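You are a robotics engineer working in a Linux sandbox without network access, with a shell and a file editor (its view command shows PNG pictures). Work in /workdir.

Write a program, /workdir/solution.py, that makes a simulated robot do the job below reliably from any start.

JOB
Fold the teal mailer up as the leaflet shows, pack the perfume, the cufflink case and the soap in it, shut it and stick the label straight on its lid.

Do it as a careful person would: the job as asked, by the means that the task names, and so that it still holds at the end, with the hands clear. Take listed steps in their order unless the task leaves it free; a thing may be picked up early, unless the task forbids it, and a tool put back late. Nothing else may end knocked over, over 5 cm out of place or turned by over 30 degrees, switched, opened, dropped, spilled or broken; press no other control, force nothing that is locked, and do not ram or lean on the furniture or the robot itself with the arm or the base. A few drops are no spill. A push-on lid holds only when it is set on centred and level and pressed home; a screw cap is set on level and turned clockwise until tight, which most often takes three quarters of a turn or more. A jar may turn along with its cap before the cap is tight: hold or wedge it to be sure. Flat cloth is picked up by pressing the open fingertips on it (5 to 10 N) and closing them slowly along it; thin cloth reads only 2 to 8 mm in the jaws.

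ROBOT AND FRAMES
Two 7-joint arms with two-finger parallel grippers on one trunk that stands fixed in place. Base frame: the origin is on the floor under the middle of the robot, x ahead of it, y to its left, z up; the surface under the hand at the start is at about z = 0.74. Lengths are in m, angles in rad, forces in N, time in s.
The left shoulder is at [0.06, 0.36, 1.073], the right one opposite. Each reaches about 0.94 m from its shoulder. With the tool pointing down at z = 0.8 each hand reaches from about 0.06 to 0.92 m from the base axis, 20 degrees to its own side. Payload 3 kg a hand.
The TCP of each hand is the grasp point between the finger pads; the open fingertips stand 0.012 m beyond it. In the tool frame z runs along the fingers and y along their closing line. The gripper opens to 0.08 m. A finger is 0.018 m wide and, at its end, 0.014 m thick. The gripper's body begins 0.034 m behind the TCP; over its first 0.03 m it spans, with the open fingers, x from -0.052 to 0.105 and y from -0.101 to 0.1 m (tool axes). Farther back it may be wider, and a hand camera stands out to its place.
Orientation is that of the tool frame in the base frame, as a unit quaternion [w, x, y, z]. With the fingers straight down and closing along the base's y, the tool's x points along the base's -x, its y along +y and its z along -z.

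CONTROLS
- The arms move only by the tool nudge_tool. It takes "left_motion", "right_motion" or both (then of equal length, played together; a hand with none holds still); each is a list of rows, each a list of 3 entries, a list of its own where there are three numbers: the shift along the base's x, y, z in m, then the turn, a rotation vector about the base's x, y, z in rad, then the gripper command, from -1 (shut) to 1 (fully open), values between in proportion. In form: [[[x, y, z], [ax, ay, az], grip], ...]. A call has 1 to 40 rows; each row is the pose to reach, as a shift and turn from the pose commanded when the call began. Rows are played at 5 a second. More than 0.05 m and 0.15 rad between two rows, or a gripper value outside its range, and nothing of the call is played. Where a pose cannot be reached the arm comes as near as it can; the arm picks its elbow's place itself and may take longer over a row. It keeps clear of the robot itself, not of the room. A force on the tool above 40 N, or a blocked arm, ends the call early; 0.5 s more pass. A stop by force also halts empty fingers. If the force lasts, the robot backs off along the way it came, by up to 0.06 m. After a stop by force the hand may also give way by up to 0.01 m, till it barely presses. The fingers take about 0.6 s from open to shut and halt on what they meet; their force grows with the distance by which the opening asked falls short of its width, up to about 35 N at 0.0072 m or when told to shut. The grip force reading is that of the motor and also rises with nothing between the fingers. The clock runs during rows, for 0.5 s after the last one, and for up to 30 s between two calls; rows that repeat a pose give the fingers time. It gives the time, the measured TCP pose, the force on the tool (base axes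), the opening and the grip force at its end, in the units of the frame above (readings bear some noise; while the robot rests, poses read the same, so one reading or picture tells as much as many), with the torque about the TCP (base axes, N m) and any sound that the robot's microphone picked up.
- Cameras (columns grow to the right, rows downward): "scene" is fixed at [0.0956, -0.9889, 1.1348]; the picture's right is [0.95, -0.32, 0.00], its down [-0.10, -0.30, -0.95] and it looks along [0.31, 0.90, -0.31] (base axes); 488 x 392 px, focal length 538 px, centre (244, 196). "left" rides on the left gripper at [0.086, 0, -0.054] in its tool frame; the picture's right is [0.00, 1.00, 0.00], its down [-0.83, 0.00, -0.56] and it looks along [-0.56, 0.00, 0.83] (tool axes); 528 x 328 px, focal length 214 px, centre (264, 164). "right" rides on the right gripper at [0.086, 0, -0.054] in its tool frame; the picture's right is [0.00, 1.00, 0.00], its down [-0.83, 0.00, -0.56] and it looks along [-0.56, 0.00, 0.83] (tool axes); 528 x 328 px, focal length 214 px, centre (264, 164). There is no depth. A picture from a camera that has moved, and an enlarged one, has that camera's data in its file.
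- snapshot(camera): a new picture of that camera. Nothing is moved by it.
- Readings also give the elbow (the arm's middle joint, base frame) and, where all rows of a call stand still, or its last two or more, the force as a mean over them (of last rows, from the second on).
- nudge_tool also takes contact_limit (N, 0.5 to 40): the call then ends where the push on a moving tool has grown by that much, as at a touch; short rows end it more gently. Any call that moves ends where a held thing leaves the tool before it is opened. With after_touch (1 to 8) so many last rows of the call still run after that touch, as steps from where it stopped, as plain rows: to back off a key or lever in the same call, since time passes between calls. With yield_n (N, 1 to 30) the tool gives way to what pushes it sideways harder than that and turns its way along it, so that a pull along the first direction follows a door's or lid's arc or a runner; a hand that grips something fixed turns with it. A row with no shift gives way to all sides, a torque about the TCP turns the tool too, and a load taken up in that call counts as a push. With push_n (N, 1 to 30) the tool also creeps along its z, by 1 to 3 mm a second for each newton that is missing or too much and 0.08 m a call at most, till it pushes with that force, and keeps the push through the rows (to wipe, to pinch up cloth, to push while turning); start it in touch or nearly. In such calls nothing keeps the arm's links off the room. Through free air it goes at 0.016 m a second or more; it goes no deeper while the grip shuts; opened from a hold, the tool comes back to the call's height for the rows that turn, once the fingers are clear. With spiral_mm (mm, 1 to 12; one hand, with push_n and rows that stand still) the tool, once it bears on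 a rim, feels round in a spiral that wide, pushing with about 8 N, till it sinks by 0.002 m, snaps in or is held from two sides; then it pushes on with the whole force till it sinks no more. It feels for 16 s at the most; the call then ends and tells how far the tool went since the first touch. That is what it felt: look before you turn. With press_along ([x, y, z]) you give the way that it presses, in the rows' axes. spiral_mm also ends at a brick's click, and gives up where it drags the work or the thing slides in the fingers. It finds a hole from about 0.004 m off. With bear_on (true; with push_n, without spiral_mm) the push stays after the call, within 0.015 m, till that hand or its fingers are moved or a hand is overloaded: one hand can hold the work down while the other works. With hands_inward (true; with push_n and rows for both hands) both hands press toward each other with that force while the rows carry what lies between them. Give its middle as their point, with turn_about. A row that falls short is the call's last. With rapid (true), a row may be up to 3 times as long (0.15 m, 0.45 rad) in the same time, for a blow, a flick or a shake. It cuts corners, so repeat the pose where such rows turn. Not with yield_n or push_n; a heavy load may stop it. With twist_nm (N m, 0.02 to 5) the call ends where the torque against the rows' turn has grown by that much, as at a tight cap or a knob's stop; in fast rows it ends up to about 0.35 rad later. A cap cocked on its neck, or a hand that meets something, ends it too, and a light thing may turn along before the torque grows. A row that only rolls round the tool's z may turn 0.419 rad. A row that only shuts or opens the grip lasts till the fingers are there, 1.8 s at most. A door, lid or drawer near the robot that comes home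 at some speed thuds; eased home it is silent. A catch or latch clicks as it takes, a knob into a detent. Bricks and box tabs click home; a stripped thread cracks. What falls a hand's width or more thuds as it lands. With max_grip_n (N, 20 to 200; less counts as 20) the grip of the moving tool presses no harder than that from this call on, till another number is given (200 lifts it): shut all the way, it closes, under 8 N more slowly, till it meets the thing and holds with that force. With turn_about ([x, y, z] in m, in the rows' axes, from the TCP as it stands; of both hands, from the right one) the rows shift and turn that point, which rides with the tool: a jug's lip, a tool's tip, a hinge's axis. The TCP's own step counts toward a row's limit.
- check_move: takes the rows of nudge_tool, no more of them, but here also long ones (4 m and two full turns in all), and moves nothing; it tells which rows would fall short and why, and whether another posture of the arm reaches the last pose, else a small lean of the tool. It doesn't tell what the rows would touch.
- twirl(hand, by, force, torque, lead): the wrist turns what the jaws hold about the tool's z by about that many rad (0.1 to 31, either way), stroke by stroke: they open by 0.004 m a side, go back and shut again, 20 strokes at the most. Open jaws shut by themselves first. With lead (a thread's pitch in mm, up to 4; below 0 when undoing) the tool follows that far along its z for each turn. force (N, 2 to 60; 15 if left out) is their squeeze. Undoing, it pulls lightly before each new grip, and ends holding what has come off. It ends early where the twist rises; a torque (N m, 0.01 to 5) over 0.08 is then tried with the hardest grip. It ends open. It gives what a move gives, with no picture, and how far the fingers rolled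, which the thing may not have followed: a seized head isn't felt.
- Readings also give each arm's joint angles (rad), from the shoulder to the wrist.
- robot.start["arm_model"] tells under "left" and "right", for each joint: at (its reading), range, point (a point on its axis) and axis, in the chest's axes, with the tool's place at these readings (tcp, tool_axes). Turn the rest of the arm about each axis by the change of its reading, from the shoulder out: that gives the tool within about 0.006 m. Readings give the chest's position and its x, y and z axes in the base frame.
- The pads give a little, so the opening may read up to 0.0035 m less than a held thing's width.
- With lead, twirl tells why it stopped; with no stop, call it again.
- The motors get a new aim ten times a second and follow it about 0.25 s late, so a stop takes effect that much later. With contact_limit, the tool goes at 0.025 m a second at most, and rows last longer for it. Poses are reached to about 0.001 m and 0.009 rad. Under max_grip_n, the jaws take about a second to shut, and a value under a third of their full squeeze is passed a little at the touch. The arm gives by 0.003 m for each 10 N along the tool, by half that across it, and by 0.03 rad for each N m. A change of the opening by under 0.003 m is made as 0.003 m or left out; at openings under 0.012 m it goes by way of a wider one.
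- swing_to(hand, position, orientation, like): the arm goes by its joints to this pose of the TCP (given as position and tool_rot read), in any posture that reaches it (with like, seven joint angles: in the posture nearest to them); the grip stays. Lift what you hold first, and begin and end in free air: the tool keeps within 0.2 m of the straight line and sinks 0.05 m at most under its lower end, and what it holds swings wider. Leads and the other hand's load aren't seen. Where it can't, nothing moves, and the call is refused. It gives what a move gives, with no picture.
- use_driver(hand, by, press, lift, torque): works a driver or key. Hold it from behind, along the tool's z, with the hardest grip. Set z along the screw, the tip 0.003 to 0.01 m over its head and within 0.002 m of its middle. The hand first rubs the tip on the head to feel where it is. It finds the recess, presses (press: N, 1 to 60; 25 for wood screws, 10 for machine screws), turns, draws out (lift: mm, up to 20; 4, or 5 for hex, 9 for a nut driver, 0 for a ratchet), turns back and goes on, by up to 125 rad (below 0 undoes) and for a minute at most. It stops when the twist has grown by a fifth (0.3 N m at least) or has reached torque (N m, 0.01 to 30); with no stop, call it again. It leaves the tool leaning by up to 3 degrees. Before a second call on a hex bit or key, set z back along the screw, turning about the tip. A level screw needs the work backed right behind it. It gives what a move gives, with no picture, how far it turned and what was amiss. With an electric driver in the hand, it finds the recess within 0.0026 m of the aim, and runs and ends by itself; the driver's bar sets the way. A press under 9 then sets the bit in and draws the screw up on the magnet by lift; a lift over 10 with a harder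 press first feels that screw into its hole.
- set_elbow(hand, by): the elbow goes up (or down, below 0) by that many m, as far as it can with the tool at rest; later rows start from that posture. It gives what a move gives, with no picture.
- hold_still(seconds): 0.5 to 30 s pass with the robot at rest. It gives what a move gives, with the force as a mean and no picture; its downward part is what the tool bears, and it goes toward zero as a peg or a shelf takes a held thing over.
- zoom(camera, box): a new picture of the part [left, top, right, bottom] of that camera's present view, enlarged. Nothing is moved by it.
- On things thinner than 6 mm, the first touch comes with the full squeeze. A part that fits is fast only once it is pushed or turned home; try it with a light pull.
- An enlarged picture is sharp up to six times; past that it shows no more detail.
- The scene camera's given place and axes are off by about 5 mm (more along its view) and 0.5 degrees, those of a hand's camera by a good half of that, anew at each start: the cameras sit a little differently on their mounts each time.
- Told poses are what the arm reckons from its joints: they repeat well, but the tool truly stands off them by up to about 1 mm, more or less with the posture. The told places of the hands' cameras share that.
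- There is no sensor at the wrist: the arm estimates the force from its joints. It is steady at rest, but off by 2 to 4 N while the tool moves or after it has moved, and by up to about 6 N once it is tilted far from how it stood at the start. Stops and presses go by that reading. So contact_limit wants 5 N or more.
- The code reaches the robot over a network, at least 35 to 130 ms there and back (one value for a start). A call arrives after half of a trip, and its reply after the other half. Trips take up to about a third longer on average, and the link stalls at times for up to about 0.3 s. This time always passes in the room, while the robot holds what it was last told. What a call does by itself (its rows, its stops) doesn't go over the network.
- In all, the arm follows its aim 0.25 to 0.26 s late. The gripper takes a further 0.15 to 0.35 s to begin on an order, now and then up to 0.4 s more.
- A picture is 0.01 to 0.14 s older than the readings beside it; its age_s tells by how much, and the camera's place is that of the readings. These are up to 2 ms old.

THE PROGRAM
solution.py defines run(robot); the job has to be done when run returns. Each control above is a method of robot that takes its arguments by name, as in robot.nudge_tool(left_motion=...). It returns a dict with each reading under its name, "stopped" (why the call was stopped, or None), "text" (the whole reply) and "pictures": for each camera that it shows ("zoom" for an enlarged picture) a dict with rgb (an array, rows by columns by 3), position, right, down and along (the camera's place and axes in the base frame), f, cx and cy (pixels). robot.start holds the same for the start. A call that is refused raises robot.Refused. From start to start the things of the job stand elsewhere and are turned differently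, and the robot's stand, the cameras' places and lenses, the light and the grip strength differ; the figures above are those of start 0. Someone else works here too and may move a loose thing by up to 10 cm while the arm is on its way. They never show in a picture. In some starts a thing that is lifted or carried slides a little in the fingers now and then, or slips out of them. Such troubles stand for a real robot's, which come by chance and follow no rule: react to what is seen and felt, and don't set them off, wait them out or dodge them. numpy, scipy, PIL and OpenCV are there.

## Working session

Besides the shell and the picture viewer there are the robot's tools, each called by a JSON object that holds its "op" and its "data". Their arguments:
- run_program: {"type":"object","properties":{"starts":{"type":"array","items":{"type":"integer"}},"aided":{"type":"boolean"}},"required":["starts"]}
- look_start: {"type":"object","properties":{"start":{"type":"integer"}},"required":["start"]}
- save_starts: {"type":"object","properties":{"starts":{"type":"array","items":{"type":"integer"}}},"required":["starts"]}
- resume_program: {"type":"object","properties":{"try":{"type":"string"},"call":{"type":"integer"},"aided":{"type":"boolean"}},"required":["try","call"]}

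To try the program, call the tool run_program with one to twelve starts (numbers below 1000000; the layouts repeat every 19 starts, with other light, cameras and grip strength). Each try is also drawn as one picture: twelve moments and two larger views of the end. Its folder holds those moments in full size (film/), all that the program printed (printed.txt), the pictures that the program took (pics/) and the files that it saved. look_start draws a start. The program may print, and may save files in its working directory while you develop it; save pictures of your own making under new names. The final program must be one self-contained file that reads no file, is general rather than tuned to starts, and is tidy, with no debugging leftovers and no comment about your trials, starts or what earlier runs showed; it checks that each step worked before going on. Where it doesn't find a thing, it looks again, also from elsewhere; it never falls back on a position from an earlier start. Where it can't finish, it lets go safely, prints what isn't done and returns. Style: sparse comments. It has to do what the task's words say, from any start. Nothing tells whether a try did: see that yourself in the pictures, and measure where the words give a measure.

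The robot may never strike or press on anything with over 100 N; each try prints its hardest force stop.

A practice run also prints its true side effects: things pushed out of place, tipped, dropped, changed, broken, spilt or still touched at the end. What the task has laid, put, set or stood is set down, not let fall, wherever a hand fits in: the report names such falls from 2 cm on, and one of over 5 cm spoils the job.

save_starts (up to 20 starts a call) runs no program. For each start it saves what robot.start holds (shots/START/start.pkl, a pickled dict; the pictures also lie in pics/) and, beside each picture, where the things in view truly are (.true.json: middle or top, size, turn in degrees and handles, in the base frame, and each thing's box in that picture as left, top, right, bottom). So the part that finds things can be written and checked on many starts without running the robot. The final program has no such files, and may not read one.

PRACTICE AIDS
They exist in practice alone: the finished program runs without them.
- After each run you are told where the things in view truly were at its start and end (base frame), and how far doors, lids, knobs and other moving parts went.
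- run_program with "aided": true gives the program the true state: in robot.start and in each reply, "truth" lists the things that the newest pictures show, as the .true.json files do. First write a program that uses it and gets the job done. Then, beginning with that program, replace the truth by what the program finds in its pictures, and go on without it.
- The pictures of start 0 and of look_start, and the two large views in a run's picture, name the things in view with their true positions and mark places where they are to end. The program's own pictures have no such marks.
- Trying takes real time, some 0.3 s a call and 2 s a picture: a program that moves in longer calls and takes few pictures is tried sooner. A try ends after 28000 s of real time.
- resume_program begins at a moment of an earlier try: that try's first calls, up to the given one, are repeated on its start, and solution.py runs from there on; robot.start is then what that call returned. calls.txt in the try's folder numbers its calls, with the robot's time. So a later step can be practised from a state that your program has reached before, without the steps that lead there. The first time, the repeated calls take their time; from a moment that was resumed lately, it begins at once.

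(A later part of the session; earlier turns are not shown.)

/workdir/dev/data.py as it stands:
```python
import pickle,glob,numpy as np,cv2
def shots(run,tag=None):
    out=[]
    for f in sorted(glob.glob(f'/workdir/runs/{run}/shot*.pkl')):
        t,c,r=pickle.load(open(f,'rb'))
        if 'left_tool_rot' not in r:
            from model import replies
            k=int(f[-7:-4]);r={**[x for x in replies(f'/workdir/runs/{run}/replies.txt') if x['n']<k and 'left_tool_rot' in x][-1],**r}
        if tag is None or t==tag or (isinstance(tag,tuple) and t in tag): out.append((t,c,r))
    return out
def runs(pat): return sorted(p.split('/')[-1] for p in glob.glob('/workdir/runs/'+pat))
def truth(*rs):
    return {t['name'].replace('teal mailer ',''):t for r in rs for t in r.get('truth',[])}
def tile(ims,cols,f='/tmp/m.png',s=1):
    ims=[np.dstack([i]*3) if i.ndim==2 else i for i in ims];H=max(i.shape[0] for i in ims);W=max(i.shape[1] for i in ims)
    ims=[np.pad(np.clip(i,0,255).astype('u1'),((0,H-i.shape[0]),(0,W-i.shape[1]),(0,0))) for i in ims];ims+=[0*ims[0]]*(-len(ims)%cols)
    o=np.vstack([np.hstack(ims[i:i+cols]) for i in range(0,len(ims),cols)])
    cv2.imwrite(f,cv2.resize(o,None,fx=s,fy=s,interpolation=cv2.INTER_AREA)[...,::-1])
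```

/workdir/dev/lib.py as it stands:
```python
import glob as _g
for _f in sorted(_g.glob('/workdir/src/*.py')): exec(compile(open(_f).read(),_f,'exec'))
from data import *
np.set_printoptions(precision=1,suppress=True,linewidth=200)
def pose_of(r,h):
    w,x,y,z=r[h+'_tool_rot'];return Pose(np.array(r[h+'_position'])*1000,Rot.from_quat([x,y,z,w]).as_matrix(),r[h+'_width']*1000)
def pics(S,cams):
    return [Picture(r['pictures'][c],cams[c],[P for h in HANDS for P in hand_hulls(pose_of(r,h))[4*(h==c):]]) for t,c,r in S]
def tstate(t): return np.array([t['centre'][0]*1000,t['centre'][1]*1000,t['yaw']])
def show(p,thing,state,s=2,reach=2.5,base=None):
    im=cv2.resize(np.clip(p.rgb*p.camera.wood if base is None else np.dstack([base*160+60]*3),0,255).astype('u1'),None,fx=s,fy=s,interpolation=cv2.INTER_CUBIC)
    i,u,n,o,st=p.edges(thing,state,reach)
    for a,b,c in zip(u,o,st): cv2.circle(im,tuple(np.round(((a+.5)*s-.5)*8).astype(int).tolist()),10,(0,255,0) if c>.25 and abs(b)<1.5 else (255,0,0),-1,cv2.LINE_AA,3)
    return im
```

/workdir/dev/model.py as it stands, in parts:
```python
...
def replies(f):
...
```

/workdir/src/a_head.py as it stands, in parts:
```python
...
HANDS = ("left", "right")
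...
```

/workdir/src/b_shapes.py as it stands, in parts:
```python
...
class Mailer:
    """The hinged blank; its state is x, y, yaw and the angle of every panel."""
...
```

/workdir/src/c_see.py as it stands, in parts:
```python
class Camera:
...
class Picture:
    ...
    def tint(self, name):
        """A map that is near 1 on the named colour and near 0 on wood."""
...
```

{"op": "run_program", "data": {"starts": [0,6,8,12,14,30], "aided": true}}

```text
start 0: the program ran to its end; ended at 40 s after 30 calls; force stops 0; side effects: none; picture: runs/066_start0/film.png
truly, at the start (base frame, m): teal mailer middle [0.419, -0.301, 0.741], turned 7.0 degrees; perfume middle [0.419, 0.184, 0.751], turned 131.0 degrees; teal mailer inside top [0.419, -0.297, 0.743], turned 7.0 degrees; cufflink case middle [0.527, 0.257, 0.75], turned 150.0 degrees; soap middle [0.303, 0.082, 0.749], turned 170.0 degrees; label middle [0.382, -0.506, 0.815], turned -86.0 degrees; teal mailer front wall middle [0.43, -0.39, 0.741], turned to 0.0 degrees (shut 90.0, open 0.0); label feeder middle [0.422, -0.503, 0.777], turned -86.0 degrees; leaflet middle [0.734, 0.062, 0.873], turned -84.0 degrees; teal mailer right front ear middle [0.542, -0.376, 0.741], turned to -0.0 degrees (shut 90.0, open 0.0); teal mailer right outer wall middle [0.54, -0.287, 0.741], turned to -0.0 degrees (shut 90.0, open 0.0); teal mailer left front ear middle [0.317, -0.402, 0.741], turned to -0.0 degrees (shut 90.0, open 0.0); teal mailer right wall top middle [0.573, -0.283, 0.741], turned to 0.0 degrees (shut 90.0, open 0.0); teal mailer back wall middle [0.408, -0.212, 0.741], turned to -0.0 degrees (shut 90.0, open 0.0); teal mailer left outer wall middle [0.298, -0.316,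 0.741], turned to -0.0 degrees (shut 90.0, open 0.0); teal mailer right inner wall middle [0.606, -0.279, 0.741], turned to 0.0 degrees (shut 90.0, open 0.0)
truly, at the end (base frame, m): teal mailer middle [0.419, -0.301, 0.741], turned 7.0 degrees; perfume middle [0.419, 0.184, 0.751], turned 131.0 degrees; teal mailer inside top [0.419, -0.297, 0.743], turned 7.0 degrees; cufflink case middle [0.547, 0.319, 0.75], turned 91.0 degrees; soap middle [0.303, 0.082, 0.749], turned 170.0 degrees; label middle [0.382, -0.506, 0.815], turned -86.0 degrees; label feeder middle [0.422, -0.503, 0.777], turned -86.0 degrees; teal mailer left lid wing middle [0.297, -0.136, 0.741], turned to 0.0 degrees (shut 90.0, open 0.0); teal mailer left front ear middle [0.317, -0.402, 0.741], turned to -0.0 degrees (shut 90.0, open 0.0); teal mailer tuck flap middle [0.388, -0.042, 0.741], turned to -0.0 degrees (shut 90.0, open 0.0); teal mailer front wall middle [0.43, -0.39, 0.741], turned to 0.0 degrees (shut 90.0, open 0.0); teal mailer lid middle [0.398, -0.125, 0.741], turned to -0.0 degrees (shut 90.0, open 0.0); teal mailer left outer wall middle [0.298, -0.316, 0.741], turned to -0.0 degrees (shut 90.0, open 0.0); teal mailer left back ear middle [0.296, -0.227, 0.741], turned to 0.0 degrees (shut 90.0, open 0.0); teal mailer left wall top middle [0.265, -0.32, 0.741], turned to 0.0 degrees (shut 90.0, open 0.0); teal mailer back wall middle [0.408, -0.212, 0.741], turned to -0.0 degrees (shut 90.0, open 0.0)
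truly, parts that move: teal mailer front wall turns from 90 (shut) to 0 (open) degrees: 0 at the start, 0 to 0 on the way, 0 at the end; teal mailer right front ear turns from 90 (shut) to 0 (open) degrees: -0 at the start, -0 to -0 on the way, -0 at the end; teal mailer right outer wall turns from 90 (shut) to 0 (open) degrees: -0 at the start, -0 to -0 on the way, -0 at the end; teal mailer left front ear turns from 90 (shut) to 0 (open) degrees: -0 at the start, -0 to -0 on the way, -0 at the end; teal mailer right wall top turns from 90 (shut) to 0 (open) degrees: 0 at the start, 0 to 0 on the way, 0 at the end; teal mailer back wall turns from 90 (shut) to 0 (open) degrees: -0 at the start, -0 to -0 on the way, -0 at the end; teal mailer left outer wall turns from 90 (shut) to 0 (open) degrees: -0 at the start, -0 to -0 on the way, -0 at the end; teal mailer right inner wall turns from 90 (shut) to 0 (open) degrees: 0 at the start, 0 to 0 on the way, 0 at the end
Not done: fold the mailer, pack it, shut it, label it (the mailer cannot be made out).
3:clear_space t=40

start 6: the program ran to its end; ended at 88 s after 53 calls; force stops 4, the hardest at 59 N; side effects: none; picture: runs/066_start6/film.png
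truly, at the start (base frame, m): teal mailer middle [0.433, -0.085, 0.741], turned -94.0 degrees; perfume middle [0.56, 0.192, 0.751], turned -163.0 degrees; teal mailer inside top [0.437, -0.085, 0.743], turned -94.0 degrees; cufflink case middle [0.374, 0.243, 0.75], turned 105.0 degrees; soap middle [0.468, 0.248, 0.749], turned 98.0 degrees; label middle [0.567, -0.399, 0.815], turned -77.0 degrees; teal mailer left inner wall middle [0.446, 0.104, 0.741], turned to 0.0 degrees (shut 90.0, open 0.0); teal mailer left wall top middle [0.443, 0.071, 0.741], turned to 0.0 degrees (shut 90.0, open 0.0); teal mailer left back ear middle [0.528, 0.023, 0.741], turned to 0.0 degrees (shut 90.0, open 0.0); teal mailer left outer wall middle [0.441, 0.037, 0.741], turned to -0.0 degrees (shut 90.0, open 0.0); leaflet middle [0.808, 0.16, 0.873], turned -77.0 degrees; teal mailer right back ear middle [0.513, -0.204, 0.741], turned to 0.0 degrees (shut 90.0, open 0.0); teal mailer right outer wall middle [0.425, -0.206, 0.741], turned to -0.0 degrees (shut 90.0, open 0.0); teal mailer right wall top middle [0.422, -0.24, 0.741], turned to 0.0 degrees (shut 90.0, open 0.0); teal mailer left lid wing middle [0.618, 0.005, 0.741], turned to 0.0 degrees (shut 90.0, open 0.0); teal mailer right inner wall middle [0.42, -0.273, 0.741], turned to 0.0 degrees (shut 90.0, open 0.0)
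truly, at the end (base frame, m): teal mailer middle [0.433, -0.085, 0.741], turned -94.0 degrees; perfume middle [0.56, 0.192, 0.751], turned -163.0 degrees; teal mailer inside top [0.437, -0.085, 0.743], turned -94.0 degrees; cufflink case middle [0.368, 0.248, 0.75], turned 102.0 degrees; soap middle [0.424, 0.327, 0.749], turned 90.0 degrees; label middle [0.567, -0.399, 0.815], turned -77.0 degrees; teal mailer right inner wall middle [0.42, -0.273, 0.741], turned to 0.0 degrees (shut 90.0, open 0.0); teal mailer right wall top middle [0.422, -0.24, 0.741], turned to 0.0 degrees (shut 90.0, open 0.0); teal mailer left wall top middle [0.443, 0.071, 0.741], turned to 0.0 degrees (shut 90.0, open 0.0); teal mailer left inner wall middle [0.446, 0.104, 0.741], turned to 0.0 degrees (shut 90.0, open 0.0); teal mailer right outer wall middle [0.425, -0.206, 0.741], turned to -0.0 degrees (shut 90.0, open 0.0); teal mailer left front ear middle [0.353, 0.035, 0.741], turned to -0.0 degrees (shut 90.0, open 0.0); teal mailer left outer wall middle [0.441, 0.037, 0.741], turned to -0.0 degrees (shut 90.0, open 0.0); teal mailer right front ear middle [0.337, -0.192, 0.741], turned to -0.0 degrees (shut 90.0, open 0.0); teal mailer right back ear middle [0.513, -0.204, 0.741], turned to 0.0 degrees (shut 90.0, open 0.0); teal mailer left back ear middle [0.528, 0.023, 0.741], turned to 0.0 degrees (shut 90.0, open 0.0)
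truly, parts that move: teal mailer left inner wall turns from 90 (shut) to 0 (open) degrees: 0 at the start, 0 to 0 on the way, 0 at the end; teal mailer left wall top turns from 90 (shut) to 0 (open) degrees: 0 at the start, 0 to 0 on the way, 0 at the end; teal mailer left back ear turns from 90 (shut) to 0 (open) degrees: 0 at the start, 0 to 0 on the way, 0 at the end; teal mailer left outer wall turns from 90 (shut) to 0 (open) degrees: -0 at the start, -0 to -0 on the way, -0 at the end; teal mailer right back ear turns from 90 (shut) to 0 (open) degrees: 0 at the start, 0 to 0 on the way, 0 at the end; teal mailer right outer wall turns from 90 (shut) to 0 (open) degrees: -0 at the start, -0 to -0 on the way, -0 at the end; teal mailer right wall top turns from 90 (shut) to 0 (open) degrees: 0 at the start, 0 to 0 on the way, 0 at the end; teal mailer left lid wing turns from 90 (shut) to 0 (open) degrees: 0 at the start, 0 to 0 on the way, 0 at the end
Not done: fold the mailer, pack it, shut it, label it (the cufflink case is in the way).
3:clear_space t=88

start 8: the program ran to its end; ended at 66 s after 51 calls; force stops 0; side effects: none; picture: runs/066_start8/film.png
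truly, at the start (base frame, m): teal mailer middle [0.363, -0.012, 0.741], turned -117.0 degrees; perfume middle [0.469, 0.31, 0.751], turned 180.0 degrees; teal mailer inside top [0.367, -0.014, 0.743], turned -117.0 degrees; cufflink case middle [0.588, 0.132, 0.75], turned -137.0 degrees; soap middle [0.365, 0.348, 0.749], turned 104.0 degrees; label middle [0.562, -0.42, 0.815], turned -88.0 degrees; teal mailer tuck flap middle [0.597, -0.13, 0.741], turned to -0.0 degrees (shut 90.0, open 0.0); teal mailer right lid wing middle [0.476, -0.184, 0.741], turned to 0.0 degrees (shut 90.0, open 0.0); teal mailer lid middle [0.521, -0.092, 0.741], turned to -0.0 degrees (shut 90.0, open 0.0); leaflet middle [0.76, 0.195, 0.873], turned -98.0 degrees; teal mailer left inner wall middle [0.448, 0.156, 0.741], turned to 0.0 degrees (shut 90.0, open 0.0); teal mailer back wall middle [0.443, -0.053, 0.741], turned to -0.0 degrees (shut 90.0, open 0.0); teal mailer right back ear middle [0.391, -0.153, 0.741], turned to 0.0 degrees (shut 90.0, open 0.0); teal mailer left lid wing middle [0.568, -0.001, 0.741], turned to 0.0 degrees (shut 90.0, open 0.0); teal mailer left wall top middle [0.433, 0.126, 0.741], turned to 0.0 degrees (shut 90.0, open 0.0); label feeder middle [0.603, -0.419, 0.777], turned -88.0 degrees
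truly, at the end (base frame, m): teal mailer middle [0.363, -0.012, 0.741], turned -117.0 degrees; perfume middle [0.525, 0.391, 0.751], turned -180.0 degrees; teal mailer inside top [0.367, -0.014, 0.743], turned -117.0 degrees; cufflink case middle [0.606, 0.471, 0.75], turned -90.0 degrees; soap middle [0.425, 0.411, 0.749], turned 90.0 degrees; label middle [0.562, -0.42, 0.815], turned -88.0 degrees; teal mailer left front ear middle [0.335, 0.129, 0.741], turned to -0.0 degrees (shut 90.0, open 0.0); teal mailer right back ear middle [0.391, -0.153, 0.741], turned to 0.0 degrees (shut 90.0, open 0.0); teal mailer right wall top middle [0.293, -0.151, 0.741], turned to 0.0 degrees (shut 90.0, open 0.0); teal mailer right inner wall middle [0.278, -0.181, 0.741], turned to 0.0 degrees (shut 90.0, open 0.0); teal mailer right outer wall middle [0.308, -0.121, 0.741], turned to -0.0 degrees (shut 90.0, open 0.0); teal mailer left outer wall middle [0.418, 0.096, 0.741], turned to -0.0 degrees (shut 90.0, open 0.0); teal mailer front wall middle [0.283, 0.028, 0.741], turned to 0.0 degrees (shut 90.0, open 0.0); teal mailer left wall top middle [0.433, 0.126, 0.741], turned to 0.0 degrees (shut 90.0, open 0.0); teal mailer left inner wall middle [0.448, 0.156, 0.741], turned to 0.0 degrees (shut 90.0, open 0.0); teal mailer right lid wing middle [0.476, -0.184, 0.741], turned to 0.0 degrees (shut 90.0, open 0.0)
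truly, parts that move: teal mailer tuck flap turns from 90 (shut) to 0 (open) degrees: -0 at the start, -0 to -0 on the way, -0 at the end; teal mailer right lid wing turns from 90 (shut) to 0 (open) degrees: 0 at the start, 0 to 0 on the way, 0 at the end; teal mailer lid turns from 90 (shut) to 0 (open) degrees: -0 at the start, -0 to -0 on the way, -0 at the end; teal mailer left inner wall turns from 90 (shut) to 0 (open) degrees: 0 at the start, 0 to 0 on the way, 0 at the end; teal mailer back wall turns from 90 (shut) to 0 (open) degrees: -0 at the start, -0 to -0 on the way, -0 at the end; teal mailer right back ear turns from 90 (shut) to 0 (open) degrees: 0 at the start, 0 to 0 on the way, 0 at the end; teal mailer left lid wing turns from 90 (shut) to 0 (open) degrees: 0 at the start, 0 to 0 on the way, 0 at the end; teal mailer left wall top turns from 90 (shut) to 0 (open) degrees: 0 at the start, 0 to 0 on the way, 0 at the end
Not done: fold the mailer, pack it, shut it, label it (the mailer cannot be made out).
4:look t=66

start 12: the program ran to its end; ended at 234 s after 131 calls; force stops 0; side effects: none; picture: runs/066_start12/film.png
truly, at the start (base frame, m): teal mailer middle [0.519, 0.013, 0.741], turned -117.0 degrees; perfume middle [0.721, 0.167, 0.751], turned 149.0 degrees; teal mailer inside top [0.523, 0.011, 0.743], turned -117.0 degrees; cufflink case middle [0.647, 0.266, 0.75], turned 118.0 degrees; soap middle [0.458, 0.368, 0.749], turned 159.0 degrees; label middle [0.664, -0.324, 0.815], turned -97.0 degrees; teal mailer right back ear middle [0.547, -0.128, 0.741], turned to 0.0 degrees (shut 90.0, open 0.0); teal mailer right lid wing middle [0.633, -0.158, 0.741], turned to 0.0 degrees (shut 90.0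, open 0.0); label feeder middle [0.705, -0.33, 0.777], turned -97.0 degrees; teal mailer right wall top middle [0.449, -0.126, 0.741], turned to 0.0 degrees (shut 90.0, open 0.0); teal mailer right inner wall middle [0.434, -0.155, 0.741], turned to 0.0 degrees (shut 90.0, open 0.0); teal mailer right outer wall middle [0.464, -0.095, 0.741], turned to -0.0 degrees (shut 90.0, open 0.0); teal mailer lid middle [0.678, -0.067, 0.741], turned to -0.0 degrees (shut 90.0, open 0.0); teal mailer back wall middle [0.599, -0.027, 0.741], turned to -0.0 degrees (shut 90.0, open 0.0); teal mailer tuck flap middle [0.753, -0.104, 0.741], turned to -0.0 degrees (shut 90.0, open 0.0); teal mailer left front ear middle [0.491, 0.154, 0.741], turned to -0.0 degrees (shut 90.0, open 0.0)
truly, at the end (base frame, m): teal mailer middle [0.51, 0.0, 0.741], turned -90.0 degrees; perfume middle [0.664, 0.35, 0.751], turned 180.0 degrees; teal mailer inside top [0.514, 0.0, 0.743], turned -90.0 degrees; cufflink case middle [0.725, 0.291, 0.75], turned 91.0 degrees; soap middle [0.458, 0.368, 0.749], turned 159.0 degrees; label middle [0.664, -0.324, 0.815], turned -97.0 degrees; teal mailer left lid wing middle [0.585, 0.1, 0.86], turned to 27.6 degrees (shut 90.0, open 0.0); teal mailer right lid wing middle [0.595, -0.102, 0.858], turned to 0.0 degrees (shut 90.0, open 0.0); teal mailer right front ear middle [0.445, -0.113, 0.77], turned to -3.8 degrees (shut 90.0, open 0.0); teal mailer tuck flap middle [0.614, 0.0, 0.939], turned to -1.1 degrees (shut 90.0, open 0.0); teal mailer left front ear middle [0.446, 0.114, 0.77], turned to -3.8 degrees (shut 90.0, open 0.0); teal mailer lid middle [0.595, 0.0, 0.857], turned to 0.2 degrees (shut 90.0, open 0.0); teal mailer front wall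 middle [0.447, 0.0, 0.771], turned to 82.8 degrees (shut 90.0, open 0.0); teal mailer right outer wall middle [0.51, -0.121, 0.742], turned to 0.1 degrees (shut 90.0, open 0.0); teal mailer right back ear middle [0.578, -0.113, 0.769], turned to -6.5 degrees (shut 90.0, open 0.0); teal mailer right wall top middle [0.51, -0.155, 0.742], turned to -0.1 degrees (shut 90.0, open 0.0)
truly, parts that move: teal mailer right back ear turns from 90 (shut) to 0 (open) degrees: 0 at the start, -19.7 to 0 on the way, -6.5 at the end; teal mailer right lid wing turns from 90 (shut) to 0 (open) degrees: 0 at the start, 0 to 0 on the way, 0 at the end; teal mailer right wall top turns from 90 (shut) to 0 (open) degrees: 0 at the start, -0.1 to 0.1 on the way, -0.1 at the end; teal mailer right inner wall turns from 90 (shut) to 0 (open) degrees: 0 at the start, 0 to 0.1 on the way, 0.1 at the end; teal mailer right outer wall turns from 90 (shut) to 0 (open) degrees: -0 at the start, -0 to 0.1 on the way, 0.1 at the end; teal mailer lid turns from 90 (shut) to 0 (open) degrees: -0 at the start, -1.8 to 5.1 on the way, 0.2 at the end; teal mailer back wall turns from 90 (shut) to 0 (open) degrees: -0 at the start, -0 to 144.9 on the way, 77.1 at the end; teal mailer tuck flap turns from 90 (shut) to 0 (open) degrees: -0 at the start, -1.1 to -0 on the way, -1.1 at the end
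Not done: fold the mailer, pack it, shut it, label it (the mailer cannot be made out).
8:fold_ears t=234

start 14: the program ran to its end; ended at 375 s after 179 calls; force stops 2, the hardest at 48 N; side effects: none; picture: runs/066_start14/film.png
truly, at the start (base frame, m): teal mailer middle [0.436, -0.068, 0.741], turned -176.0 degrees; perfume middle [0.524, 0.227, 0.751], turned 131.0 degrees; teal mailer inside top [0.437, -0.072, 0.743], turned -176.0 degrees; cufflink case middle [0.607, 0.119, 0.75], turned -32.0 degrees; soap middle [0.415, 0.246, 0.749], turned 44.0 degrees; label middle [0.608, -0.464, 0.815], turned -65.0 degrees; label feeder middle [0.645, -0.446, 0.777], turned -65.0 degrees; teal mailer left lid wing middle [0.552, -0.238, 0.741], turned to 0.0 degrees (shut 90.0, open 0.0); teal mailer tuck flap middle [0.457, -0.329, 0.741], turned to -0.0 degrees (shut 90.0, open 0.0); teal mailer left front ear middle [0.543, 0.028, 0.741], turned to -0.0 degrees (shut 90.0, open 0.0); leaflet middle [0.838, 0.185, 0.873], turned -92.0 degrees; teal mailer lid middle [0.45, -0.245, 0.741], turned to -0.0 degrees (shut 90.0, open 0.0); teal mailer left back ear middle [0.556, -0.148, 0.741], turned to 0.0 degrees (shut 90.0, open 0.0); teal mailer front wall middle [0.429, 0.02, 0.741], turned to 0.0 degrees (shut 90.0, open 0.0); teal mailer back wall middle [0.443, -0.158, 0.741], turned to -0.0 degrees (shut 90.0, open 0.0); teal mailer left wall top middle [0.591, -0.056, 0.741], turned to 0.0 degrees (shut 90.0, open 0.0)
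truly, at the end (base frame, m): teal mailer middle [0.509, -0.007, 0.741], turned -90.0 degrees; perfume middle [0.588, 0.347, 0.751], turned 180.0 degrees; teal mailer inside top [0.513, -0.007, 0.743], turned -90.0 degrees; cufflink case middle [0.668, 0.425, 0.75], turned -92.0 degrees; soap middle [0.429, 0.346, 0.749], turned 90.0 degrees; label middle [0.608, -0.464, 0.815], turned -65.0 degrees; teal mailer left inner wall middle [0.509, 0.137, 0.809], turned to 61.8 degrees (shut 90.0, open 0.0); teal mailer right lid wing middle [0.59, -0.109, 0.859], turned to 0.0 degrees (shut 90.0, open 0.0); teal mailer left lid wing middle [0.584, 0.094, 0.86], turned to 14.5 degrees (shut 90.0, open 0.0); teal mailer right front ear middle [0.442, -0.12, 0.77], turned to -10.6 degrees (shut 90.0, open 0.0); teal mailer tuck flap middle [0.604, -0.007, 0.941], turned to 1.4 degrees (shut 90.0, open 0.0); teal mailer left wall top middle [0.509, 0.138, 0.777], turned to 1.4 degrees (shut 90.0, open 0.0); teal mailer lid middle [0.59, -0.007, 0.858], turned to 0.6 degrees (shut 90.0, open 0.0); teal mailer front wall middle [0.447, -0.007, 0.772], turned to 84.8 degrees (shut 90.0, open 0.0); teal mailer left front ear middle [0.473, 0.086, 0.773], turned to 77.0 degrees (shut 90.0, open 0.0); teal mailer left outer wall middle [0.509, 0.11, 0.758], turned to 33.1 degrees (shut 90.0, open 0.0)
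truly, parts that move: teal mailer left lid wing turns from 90 (shut) to 0 (open) degrees: 0 at the start, 0 to 35.6 on the way, 14.5 at the end; teal mailer tuck flap turns from 90 (shut) to 0 (open) degrees: -0 at the start, -0.8 to 2.4 on the way, 1.4 at the end; teal mailer left front ear turns from 90 (shut) to 0 (open) degrees: -0 at the start, -25.6 to 139.6 on the way, 77 at the end; teal mailer lid turns from 90 (shut) to 0 (open) degrees: -0 at the start, -0.4 to 7.3 on the way, 0.6 at the end; teal mailer left back ear turns from 90 (shut) to 0 (open) degrees: 0 at the start, -19.9 to 132.3 on the way, 75 at the end; teal mailer front wall turns from 90 (shut) to 0 (open) degrees: 0 at the start, 0 to 145.6 on the way, 84.8 at the end; teal mailer back wall turns from 90 (shut) to 0 (open) degrees: -0 at the start, -0 to 145 on the way, 79.2 at the end; teal mailer left wall top turns from 90 (shut) to 0 (open) degrees: 0 at the start, -11.3 to 6.9 on the way, 1.4 at the end
Not done: fold the mailer, pack it, shut it, label it (the mailer cannot be made out).
10:<lambda> t=374

start 30: the program ran to its end; ended at 167 s after 92 calls; force stops 0; side effects: none; picture: runs/066_start30/film.png
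truly, at the start (base frame, m): teal mailer middle [0.422, 0.006, 0.741], turned -109.0 degrees; perfume middle [0.517, 0.285, 0.751], turned 5.0 degrees; teal mailer inside top [0.426, 0.005, 0.743], turned -109.0 degrees; cufflink case middle [0.402, 0.272, 0.75], turned 68.0 degrees; soap middle [0.607, 0.198, 0.749], turned 39.0 degrees; label middle [0.443, -0.446, 0.815], turned -89.0 degrees; teal mailer left inner wall middle [0.485, 0.184, 0.741], turned to 0.0 degrees (shut 90.0, open 0.0); teal mailer left wall top middle [0.474, 0.153, 0.741], turned to 0.0 degrees (shut 90.0, open 0.0); teal mailer right lid wing middle [0.557, -0.149, 0.741], turned to 0.0 degrees (shut 90.0, open 0.0); teal mailer right back ear middle [0.468, -0.13, 0.741], turned to 0.0 degrees (shut 90.0, open 0.0); teal mailer left outer wall middle [0.463, 0.121, 0.741], turned to -0.0 degrees (shut 90.0, open 0.0); teal mailer lid middle [0.59, -0.052, 0.741], turned to -0.0 degrees (shut 90.0, open 0.0); teal mailer back wall middle [0.507, -0.023, 0.741], turned to -0.0 degrees (shut 90.0, open 0.0); teal mailer left back ear middle [0.543, 0.084, 0.741], turned to 0.0 degrees (shut 90.0, open 0.0); teal mailer left front ear middle [0.377, 0.143, 0.741], turned to -0.0 degrees (shut 90.0, open 0.0); leaflet middle [0.806, 0.211, 0.873], turned -91.0 degrees
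truly, at the end (base frame, m): teal mailer middle [0.402, 0.005, 0.742], turned -93.0 degrees; perfume middle [0.508, 0.37, 0.751], turned 0.0 degrees; teal mailer inside top [0.406, 0.005, 0.743], turned -93.0 degrees; cufflink case middle [0.409, 0.31, 0.75], turned 90.0 degrees; label middle [0.443, -0.446, 0.815], turned -89.0 degrees; teal mailer left front ear middle [0.34, 0.121, 0.77], turned to -12.4 degrees (shut 90.0, open 0.0); teal mailer front wall middle [0.34, 0.008, 0.772], turned to 85.5 degrees (shut 90.0, open 0.0); teal mailer left outer wall middle [0.407, 0.126, 0.742], turned to 0.0 degrees (shut 90.0, open 0.0); teal mailer left wall top middle [0.409, 0.16, 0.742], turned to 0.0 degrees (shut 90.0, open 0.0); teal mailer left inner wall middle [0.41, 0.193, 0.742], turned to -0.0 degrees (shut 90.0, open 0.0); teal mailer left back ear middle [0.487, 0.115, 0.761], turned to 0.0 degrees (shut 90.0, open 0.0); teal mailer back wall middle [0.483, 0.001, 0.762], turned to 42.3 degrees (shut 90.0, open 0.0); teal mailer left lid wing middle [0.547, 0.099, 0.829], turned to 21.9 degrees (shut 90.0, open 0.0); teal mailer right front ear middle [0.33, -0.105, 0.77], turned to -12.4 degrees (shut 90.0, open 0.0); teal mailer lid middle [0.548, -0.002, 0.822], turned to 0.7 degrees (shut 90.0, open 0.0); teal mailer right lid wing middle [0.544, -0.104, 0.822], turned to 0.1 degrees (shut 90.0, open 0.0)
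truly, parts that move: teal mailer left inner wall turns from 90 (shut) to 0 (open) degrees: 0 at the start, 0 to 0 on the way, -0 at the end; teal mailer left wall top turns from 90 (shut) to 0 (open) degrees: 0 at the start, 0 to 0 on the way, 0 at the end; teal mailer right lid wing turns from 90 (shut) to 0 (open) degrees: 0 at the start, 0 to 0.1 on the way, 0.1 at the end; teal mailer right back ear turns from 90 (shut) to 0 (open) degrees: 0 at the start, 0 to 0 on the way, 0 at the end; teal mailer left outer wall turns from 90 (shut) to 0 (open) degrees: -0 at the start, -0 to -0 on the way, 0 at the end; teal mailer lid turns from 90 (shut) to 0 (open) degrees: -0 at the start, -2.3 to 5.4 on the way, 0.7 at the end; teal mailer back wall turns from 90 (shut) to 0 (open) degrees: -0 at the start, -0 to 103.6 on the way, 42.3 at the end; teal mailer left back ear turns from 90 (shut) to 0 (open) degrees: 0 at the start, 0 to 0 on the way, 0 at the end
Not done: fold the mailer, pack it, shut it, label it (out of reach).
6:fold_front t=167
```

```bash
cd /workdir; grep -h -E ">survey|room " runs/066_*/log.txt | cut -c1-150; for s in 0 8 12 14 30; do echo == $s; grep -E ">look|!!" runs/066_start$s/log.txt | cut -c1-190; done; echo == 6; grep -E ">|!!|pick" runs/066_start6/log.txt | sed -n 8,24p| cut -c1-170
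```

```text
  >survey 419,-302,7 share=0.92 ov=0.00 cpu=0.8 err=0.3,-0.9,-0.2
  room 164.0 500.0 640,52,-84 cal=0.88 lines=0.70 2.1,1.2,0.4,0.1,-0.3,0.3 0.5,-1.8,-3.1,-0.4,0.1,-0.2
  >survey 519,12,-117 share=1.00 ov=0.00 cpu=2.0 err=0.0,-0.9,0.0
  room 400.0 652.0 900,164,-84 cal=0.95 lines=0.72 -1.7,-4.3,-1.1,-0.2,-0.1,-0.0 -4.6,-2.0,3.4,-0.2,-0.1,0.4
  >survey 437,-68,-175 share=1.00 ov=0.00 cpu=0.9 err=0.9,-0.3,0.5
  room 164.0 548.0 740,180,-92 cal=0.88 lines=0.52 0.4,-0.8,3.5,-0.2,0.0,0.0 2.6,-0.4,-0.3,-0.0,0.0,0.2
  >survey 423,6,-109 share=1.00 ov=0.00 cpu=0.8 err=0.5,0.2,-0.4
  room 204.0 552.0 712,212,-90 cal=0.96 lines=0.62 -1.6,2.2,-0.1,-0.2,0.1,0.0 -3.0,-2.3,2.1,-0.6,0.3,0.4
  >survey 434,-85,-94 share=1.00 ov=0.00 cpu=0.9 err=1.1,-0.4,0.1
  room 200.0 548.0 716,148,-78 cal=0.96 lines=0.59 2.9,-0.7,-0.7,-0.1,-0.2,-0.2 -0.5,1.7,-5.2,0.1,-0.1,0.3
  >survey 362,-12,-117 share=1.00 ov=0.00 cpu=0.9 err=-0.9,-0.3,0.2
  room 160.0 552.0 664,208,-96 cal=0.95 lines=0.72 0.9,-2.9,-0.3,-0.2,0.1,0.0 -0.8,-0.0,0.1,-0.1,0.1,-0.0
== 0
17 27s set_down+1   case=547,319,750,91,0 !! stopped in row 2 (left hand): the held thing left the tool; the commanded pose is now the measured one
  !! Stopped stopped in row 2 (left hand): the held thing left the tool; the comman
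  !! Trouble the mailer cannot be made out
  >look 419,-302,7 share=0.83 ov=0.69 cpu=0.4 err=0.3,-0.9,-0.2
== 8
  !! Trouble the mailer cannot be made out
  >look 362,-12,-117 share=0.93 ov=0.68 cpu=0.4 err=-0.9,-0.3,0.2
== 12
  >look 519,12,-117 share=0.92 ov=0.77 cpu=0.1 err=0.2,-1.2,0.1
  >look 472,8,-97 share=0.91 ov=0.78 cpu=0.1 err=0.3,-1.2,0.1
  >look 454,6,-91 share=0.93 ov=0.78 cpu=0.1 err=-0.4,-1.4,-0.7
  >look 458,3,-93 share=0.89 ov=0.80 cpu=0.3 err=0.5,-1.6,0.0 LID:5/-2 TF:-12/-0
  >look 551,-1,-92 share=0.89 ov=0.78 cpu=0.3 err=0.1,-1.5,-0.1 BW:39/44
  >look 562,0,-96 share=0.62 ov=0.77 cpu=0.3 err=0.5,-1.6,-0.6 FW:106/83
  >look 482,-0,-90 share=0.93 ov=0.70 cpu=0.2 err=1.7,-0.4,0.1 RLW:7/0
  >look 480,-1,-90 share=0.88 ov=0.80 cpu=0.3 err=0.5,-1.1,-0.3 FW:90/83
  >look 479,-1,-90 share=0.76 ov=0.78 cpu=0.3 err=0.1,-0.8,0.1 FW:90/83 BW:82/145
  !! Trouble the mailer cannot be made out
  >look 510,0,-90 share=0.81 ov=0.68 cpu=0.9 err=0.0,0.0,0.0
== 14
  >look 437,-68,-175 share=0.86 ov=0.82 cpu=0.1 err=0.8,-0.3,0.5
  >look 432,-29,-142 share=0.88 ov=0.82 cpu=0.1 err=1.2,0.0,-0.0
  >look 412,-21,-114 share=0.93 ov=0.80 cpu=0.1 err=1.3,0.1,-0.4
  >look 424,-19,-94 share=0.94 ov=0.79 cpu=0.1 err=1.3,1.0,-0.0
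  >look 418,-20,-91 share=0.94 ov=0.79 cpu=0.1 err=1.1,0.9,0.4
  >look 420,-21,-92 share=0.91 ov=0.82 cpu=0.3 err=1.4,1.2,0.1
90 165s feel_edge+2   !! stopped in row 7 (left hand): the force on the tool passed its limit at 40 N (the readings are from after the 
  !! Stopped stopped in row 7 (left hand): the force on the tool passed its limit a
  >look 425,-21,-92 share=0.92 ov=0.81 cpu=0.3 err=1.1,1.0,-0.4
  >look 433,-21,-95 share=0.73 ov=0.80 cpu=0.3 err=1.5,1.1,-0.0 FW:102/85 LFE:-1/-10 RFE:-0/-10
  >look 416,-20,-90 share=0.93 ov=0.80 cpu=0.2 err=2.5,0.9,0.3 LFE:-1/-10 RFE:-0/-10
  >look 416,-20,-90 share=0.93 ov=0.82 cpu=0.2 err=1.5,0.9,0.1 FW:90/85 LFE:-1/-10 RFE:-0/-10
  >look 414,-20,-90 share=0.78 ov=0.81 cpu=0.3 err=0.4,0.7,0.3 FW:90/85 BW:82/145 TF:7/-1 LFE:-1/-10 RFE:-0/-10
  >look 512,-6,-90 share=0.86 ov=0.78 cpu=0.2 err=1.6,1.0,0.2 LFE:-1/-10 RFE:-0/-10
  >look 512,-6,-90 share=0.85 ov=0.76 cpu=0.2 err=2.8,0.6,0.3 LFE:71/76 RFE:-0/-10
  >look 517,-6,-87 share=0.66 ov=0.79 cpu=0.3 err=7.4,1.0,2.6 BW:80/72 LID:-11/-0 TF:5/-1 LFE:74/84 LBE:65/71 LOW:86/35 LIW:42/37 RFE:-0/-10 RBE:0/-6 ROW:-18/1 RIW:14/0
161 345s lock_side+24   mailer=513,-15,742,-90,0 LFE=86 LID=3 LBE=88 LWT=7 LOW=69 LIW=109 !! stopped in row 11 (left hand): the force on the tool passed its limit at 48 N (the readings are f
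  !! Stopped stopped in row 11 (left hand): the force on the tool passed its limit 
  >look 490,-14,-98 share=0.67 ov=0.74 cpu=0.4 err=1.3,0.5,0.2 LFE:66/78 LBE:61/75 RFE:1/-11
  !! Trouble the mailer cannot be made out
  >look 510,-5,-90 share=0.78 ov=0.69 cpu=0.8 err=1.0,2.0,0.0 LFE:66/85 LBE:61/75 RFE:1/-11
== 30
  >look 423,6,-109 share=0.93 ov=0.80 cpu=0.1 err=0.6,0.2,-0.3
  >look 408,7,-94 share=0.93 ov=0.81 cpu=0.1 err=0.4,-0.6,0.1
  >look 395,4,-90 share=0.94 ov=0.81 cpu=0.1 err=-0.2,-0.5,0.1
  >look 398,4,-91 share=0.90 ov=0.83 cpu=0.3 err=0.7,-0.4,-0.3 LID:3/-2
86 159s look+8   !! left hand out of reach, approached as far as the arm can: row 2 (row 2: the arm would meet the robot's body; s
  !! Stopped out of reach
  >look 398,4,-91 share=0.90 ov=0.83 cpu=0.0 err=-4.3,-1.4,1.7 LFE:-1/-12 RFE:-2/-12
87 160s withdraw+8   !! left hand out of reach, approached as far as the arm can: row 3 (row 3: the arm would meet the robot's body; s
89 164s withdraw+8   !! left hand out of reach, approached as far as the arm can: row 3 (row 3: the arm would meet the robot's body; s
90 165s look+8   !! left hand out of reach, approached as far as the arm can: row 1 (row 1: the arm would meet the robot's body; s
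  !! Stopped out of reach
  >look 398,4,-91 share=0.90 ov=0.83 cpu=0.0 err=-4.3,-1.4,1.7 LFE:-1/-12 RFE:-2/-12
91 166s withdraw+8   !! left hand out of reach, approached as far as the arm can: row 3 (row 3: the arm would meet the robot's body; s
92 167s withdraw+8   !! left hand out of reach, approached as far as the arm can: row 3 (row 3: the arm would meet the robot's body; s
== 6
13 17s pick+6   
14 19s pick+7   
  >find soap 425,327,-90 match=0.81 share=1.00 1.3,-0.1,-0.0
  >find cufflink case 382,240,-165 match=0.62 share=0.45 8.0,-3.0,-90.0
22 30s pick+5   
23 32s pick+6   !! stopped in row 7 (left hand): the force on the tool passed its limit at 46 N (the readings are from after the 
  !! Stopped stopped in row 7 (left hand): the force on the tool passed its limit a
  >look 434,-85,-94 share=0.95 ov=0.82 cpu=0.1 err=1.2,-0.3,0.2
  >find cufflink case 382,240,-164 match=0.56 share=0.45 7.5,-3.6,-89.4
30 44s pick+5   
31 46s pick+6 lF=-2,-2,7  case=372,243,751,105,2 !! stopped in row 8 (left hand): the force on the tool passed its limit at 49 N (the readings are from after the 
  !! Stopped stopped in row 8 (left hand): the force on the tool passed its limit a
  >look 434,-85,-94 share=0.94 ov=0.83 cpu=0.1 err=1.1,-0.3,0.2
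  >find cufflink case 379,242,-166 match=0.55 share=0.52 7.7,-3.6,89.6
38 60s pick+5   
39 62s pick+6 lF=-2,0,36  
40 63s pick+7   case=370,245,752,104,4 !! stopped in row 1 (left hand): the force on the tool passed its limit at 59 N (the readings are from after the 
```

```bash
cd /workdir; cat >> dev/lib.py <<'E'
TN={'front':'front wall','back':'back wall','lid':'lid','tuck':'tuck flap'}
for _h in HANDS:
    for _a,_b in(('front ear','front ear'),('back ear','back ear'),('outer','outer wall'),('top','wall top'),('inner','inner wall'),('wing','lid wing')): TN[f'{_h} {_a}']=f'{_h} {_b}'
def ab(n): return ''.join(w[0] for w in TN[n].split()).upper() if n!='lid' else 'LID'
def load(run,n):
    t,c,r=pickle.load(open(glob.glob(f'/workdir/runs/{run}/shot{n:03d}.pkl')[0],'rb'));cams={h:Camera() for h in HANDS};J=r['job']
    u=glob.glob(f'/workdir/runs/{run}/unit02.pkl')
    if J['room'] is None and u: J=pickle.load(open(u[0],'rb'))
    for h in HANDS: cams[h].mount,cams[h].wood=J['cams'][h]
    p=pics([(t,c,r)],cams)[0];p.T=truth(r);p.job=r['job'];p.tag=t;p.n=n;p.hand=c;p.r=r;return p
def true_state(T):
    m=Mailer();m.state[:3]=tstate(T['teal mailer'])
    for a,b in TN.items():
        if b in T: m[a]=T[b]['now']
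    return m.state
def groups(run,tag):
    out=[]
    for f in sorted(glob.glob(f'/workdir/runs/{run}/shot*.pkl')):
        n=int(f[-7:-4])
        if pickle.load(open(f,'rb'))[0].startswith(tag):
            if out and out[-1][-1]==n-1: out[-1].append(n)
            else: out.append([n])
    return out
def raw(p): return np.clip(p.rgb*p.camera.wood,0,255)
E
cat > /tmp/a.py <<'E'
from lib import *
ims=[]
for run in('066_start30','066_start14'):
    g=groups(run,'survey');print(g)
    ims+=[raw(load(run,n)) for n in (g[0][0],*g[1])]
for run in('066_start0','066_start12','066_start14'):
    p=load(run,groups(run,'look')[-1][0]);ims+=[raw(p),p.tint('teal')*160+40,p.teal*127+128]
tile(ims,3,s=.8)
E
./py /tmp/a.py; python3 - <<'E'
import sys;sys.path.insert(0,'dev')
from model import replies
for r in replies('runs/066_start30/replies.txt'):
    if 72<r['n']<88 and 'left_joint angles' in r: print(r['n'],r['text'].split()[1],r['left_joint angles'],r['left_position'])
E
sed -n '/unit 6/,$p' runs/066_start30/log.txt | head -18 | cut -c1-120
```

```text
[[2, 3], [5, 6], [8, 9]]
[[2, 3], [5, 6], [8, 9]]
73 nudge_tool [0.234, 0.155, 0.717, 2.752, -0.37, 0.291, -0.291] [0.2563, 0.0285, 0.8225]
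74 swing_to [-0.417, 0.517, 1.239, 2.674, -1.086, 0.557, 0.197] [0.2573, 0.0286, 0.8225]
75 nudge_tool [-0.415, 0.517, 1.239, 2.674, -1.084, 0.557, 0.195] [0.2565, 0.0284, 0.8223]
76 nudge_tool [-0.106, 0.674, 0.867, 2.569, -1.396, 0.503, 0.417] [0.2559, 0.0287, 0.7508]
77 nudge_tool [-0.12, 0.677, 0.866, 2.555, -1.374, 0.506, 0.372] [0.2668, 0.0295, 0.7514]
78 nudge_tool [-0.234, 0.618, 0.983, 2.585, -1.239, 0.532, 0.248] [0.2782, 0.0298, 0.7794]
79 nudge_tool [-0.124, 0.677, 0.866, 2.552, -1.372, 0.508, 0.367] [0.2702, 0.0288, 0.7519]
80 nudge_tool [-0.279, 0.583, 1.023, 2.576, -1.155, 0.538, 0.162] [0.2958, 0.0282, 0.7936]
81 nudge_tool [-0.244, 0.565, 0.871, 2.683, -1.417, 0.426, 0.351] [0.2645, 0.079, 0.7605]
82 nudge_tool [-0.44, 0.709, 0.707, 2.515, -1.655, -0.003, 0.183] [0.3706, 0.0808, 0.7781]
83 nudge_tool [-0.44, 0.709, 0.707, 2.515, -1.655, -0.003, 0.183] [0.3706, 0.0808, 0.7781]
84 nudge_tool [-0.92, 0.518, 1.255, 2.829, -1.197, 0.073, -0.134] [0.3169, 0.0828, 0.8584]
85 nudge_tool [-0.916, 0.52, 1.251, 2.827, -1.199, 0.072, -0.133] [0.3177, 0.0822, 0.8584]
86 nudge_tool [-1.216, 1.044, 1.478, 2.817, -1.457, 0.681, 0.038] [0.3259, 0.1015, 0.8774]
87 nudge_tool [-1.216, 1.042, 1.478, 2.817, -1.456, 0.681, 0.038] [0.3257, 0.1014, 0.8773]
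#### unit 6 fold_front call 72
73 127s fold_front+6   LID=1 
74 129s swing_to   
75 132s fold_front+9 rF=-6,-6,24  BW=42 
76 134s feel_edge+2 rF=-6,-7,25  
77 136s feel_edge+4 lF=-8,4,0 rF=-2,-6,23  mailer=399,4,741,-92,0 
78 138s fold_front+11 lF=-10,7,1 rF=2,-6,20  mailer=402,4,742,-92,0 FW=28 
79 140s fold_front+12 rF=1,-6,21  FW=8 
80 142s fold_front+14 rF=2,-6,21  FW=56 
81 143s fold_front+16 rF=2,-6,21  FW=24 
82 152s fold_front+17 lF=-3,1,14 rF=2,-4,21  LFE=-28 FW=147 RFE=-28 
83 153s fold_front+17 lF=-3,0,14 rF=2,-4,21  
84 155s fold_front+19 rF=2,-6,22  LFE=-12 FW=86 RFE=-12 
85 157s fold_front+20   
86 159s look+8   !! left hand out of reach, approached as far as the arm can: row 2 (row 2: the arm would meet the robot
  !! Stopped out of reach
  >look 398,4,-91 share=0.90 ov=0.83 cpu=0.0 err=-4.3,-1.4,1.7 LFE:-1/-12 RFE:-2/-12
87 160s withdraw+8   !! left hand out of reach, approached as far as the arm can: row 3 (row 3: the arm would meet the r
```

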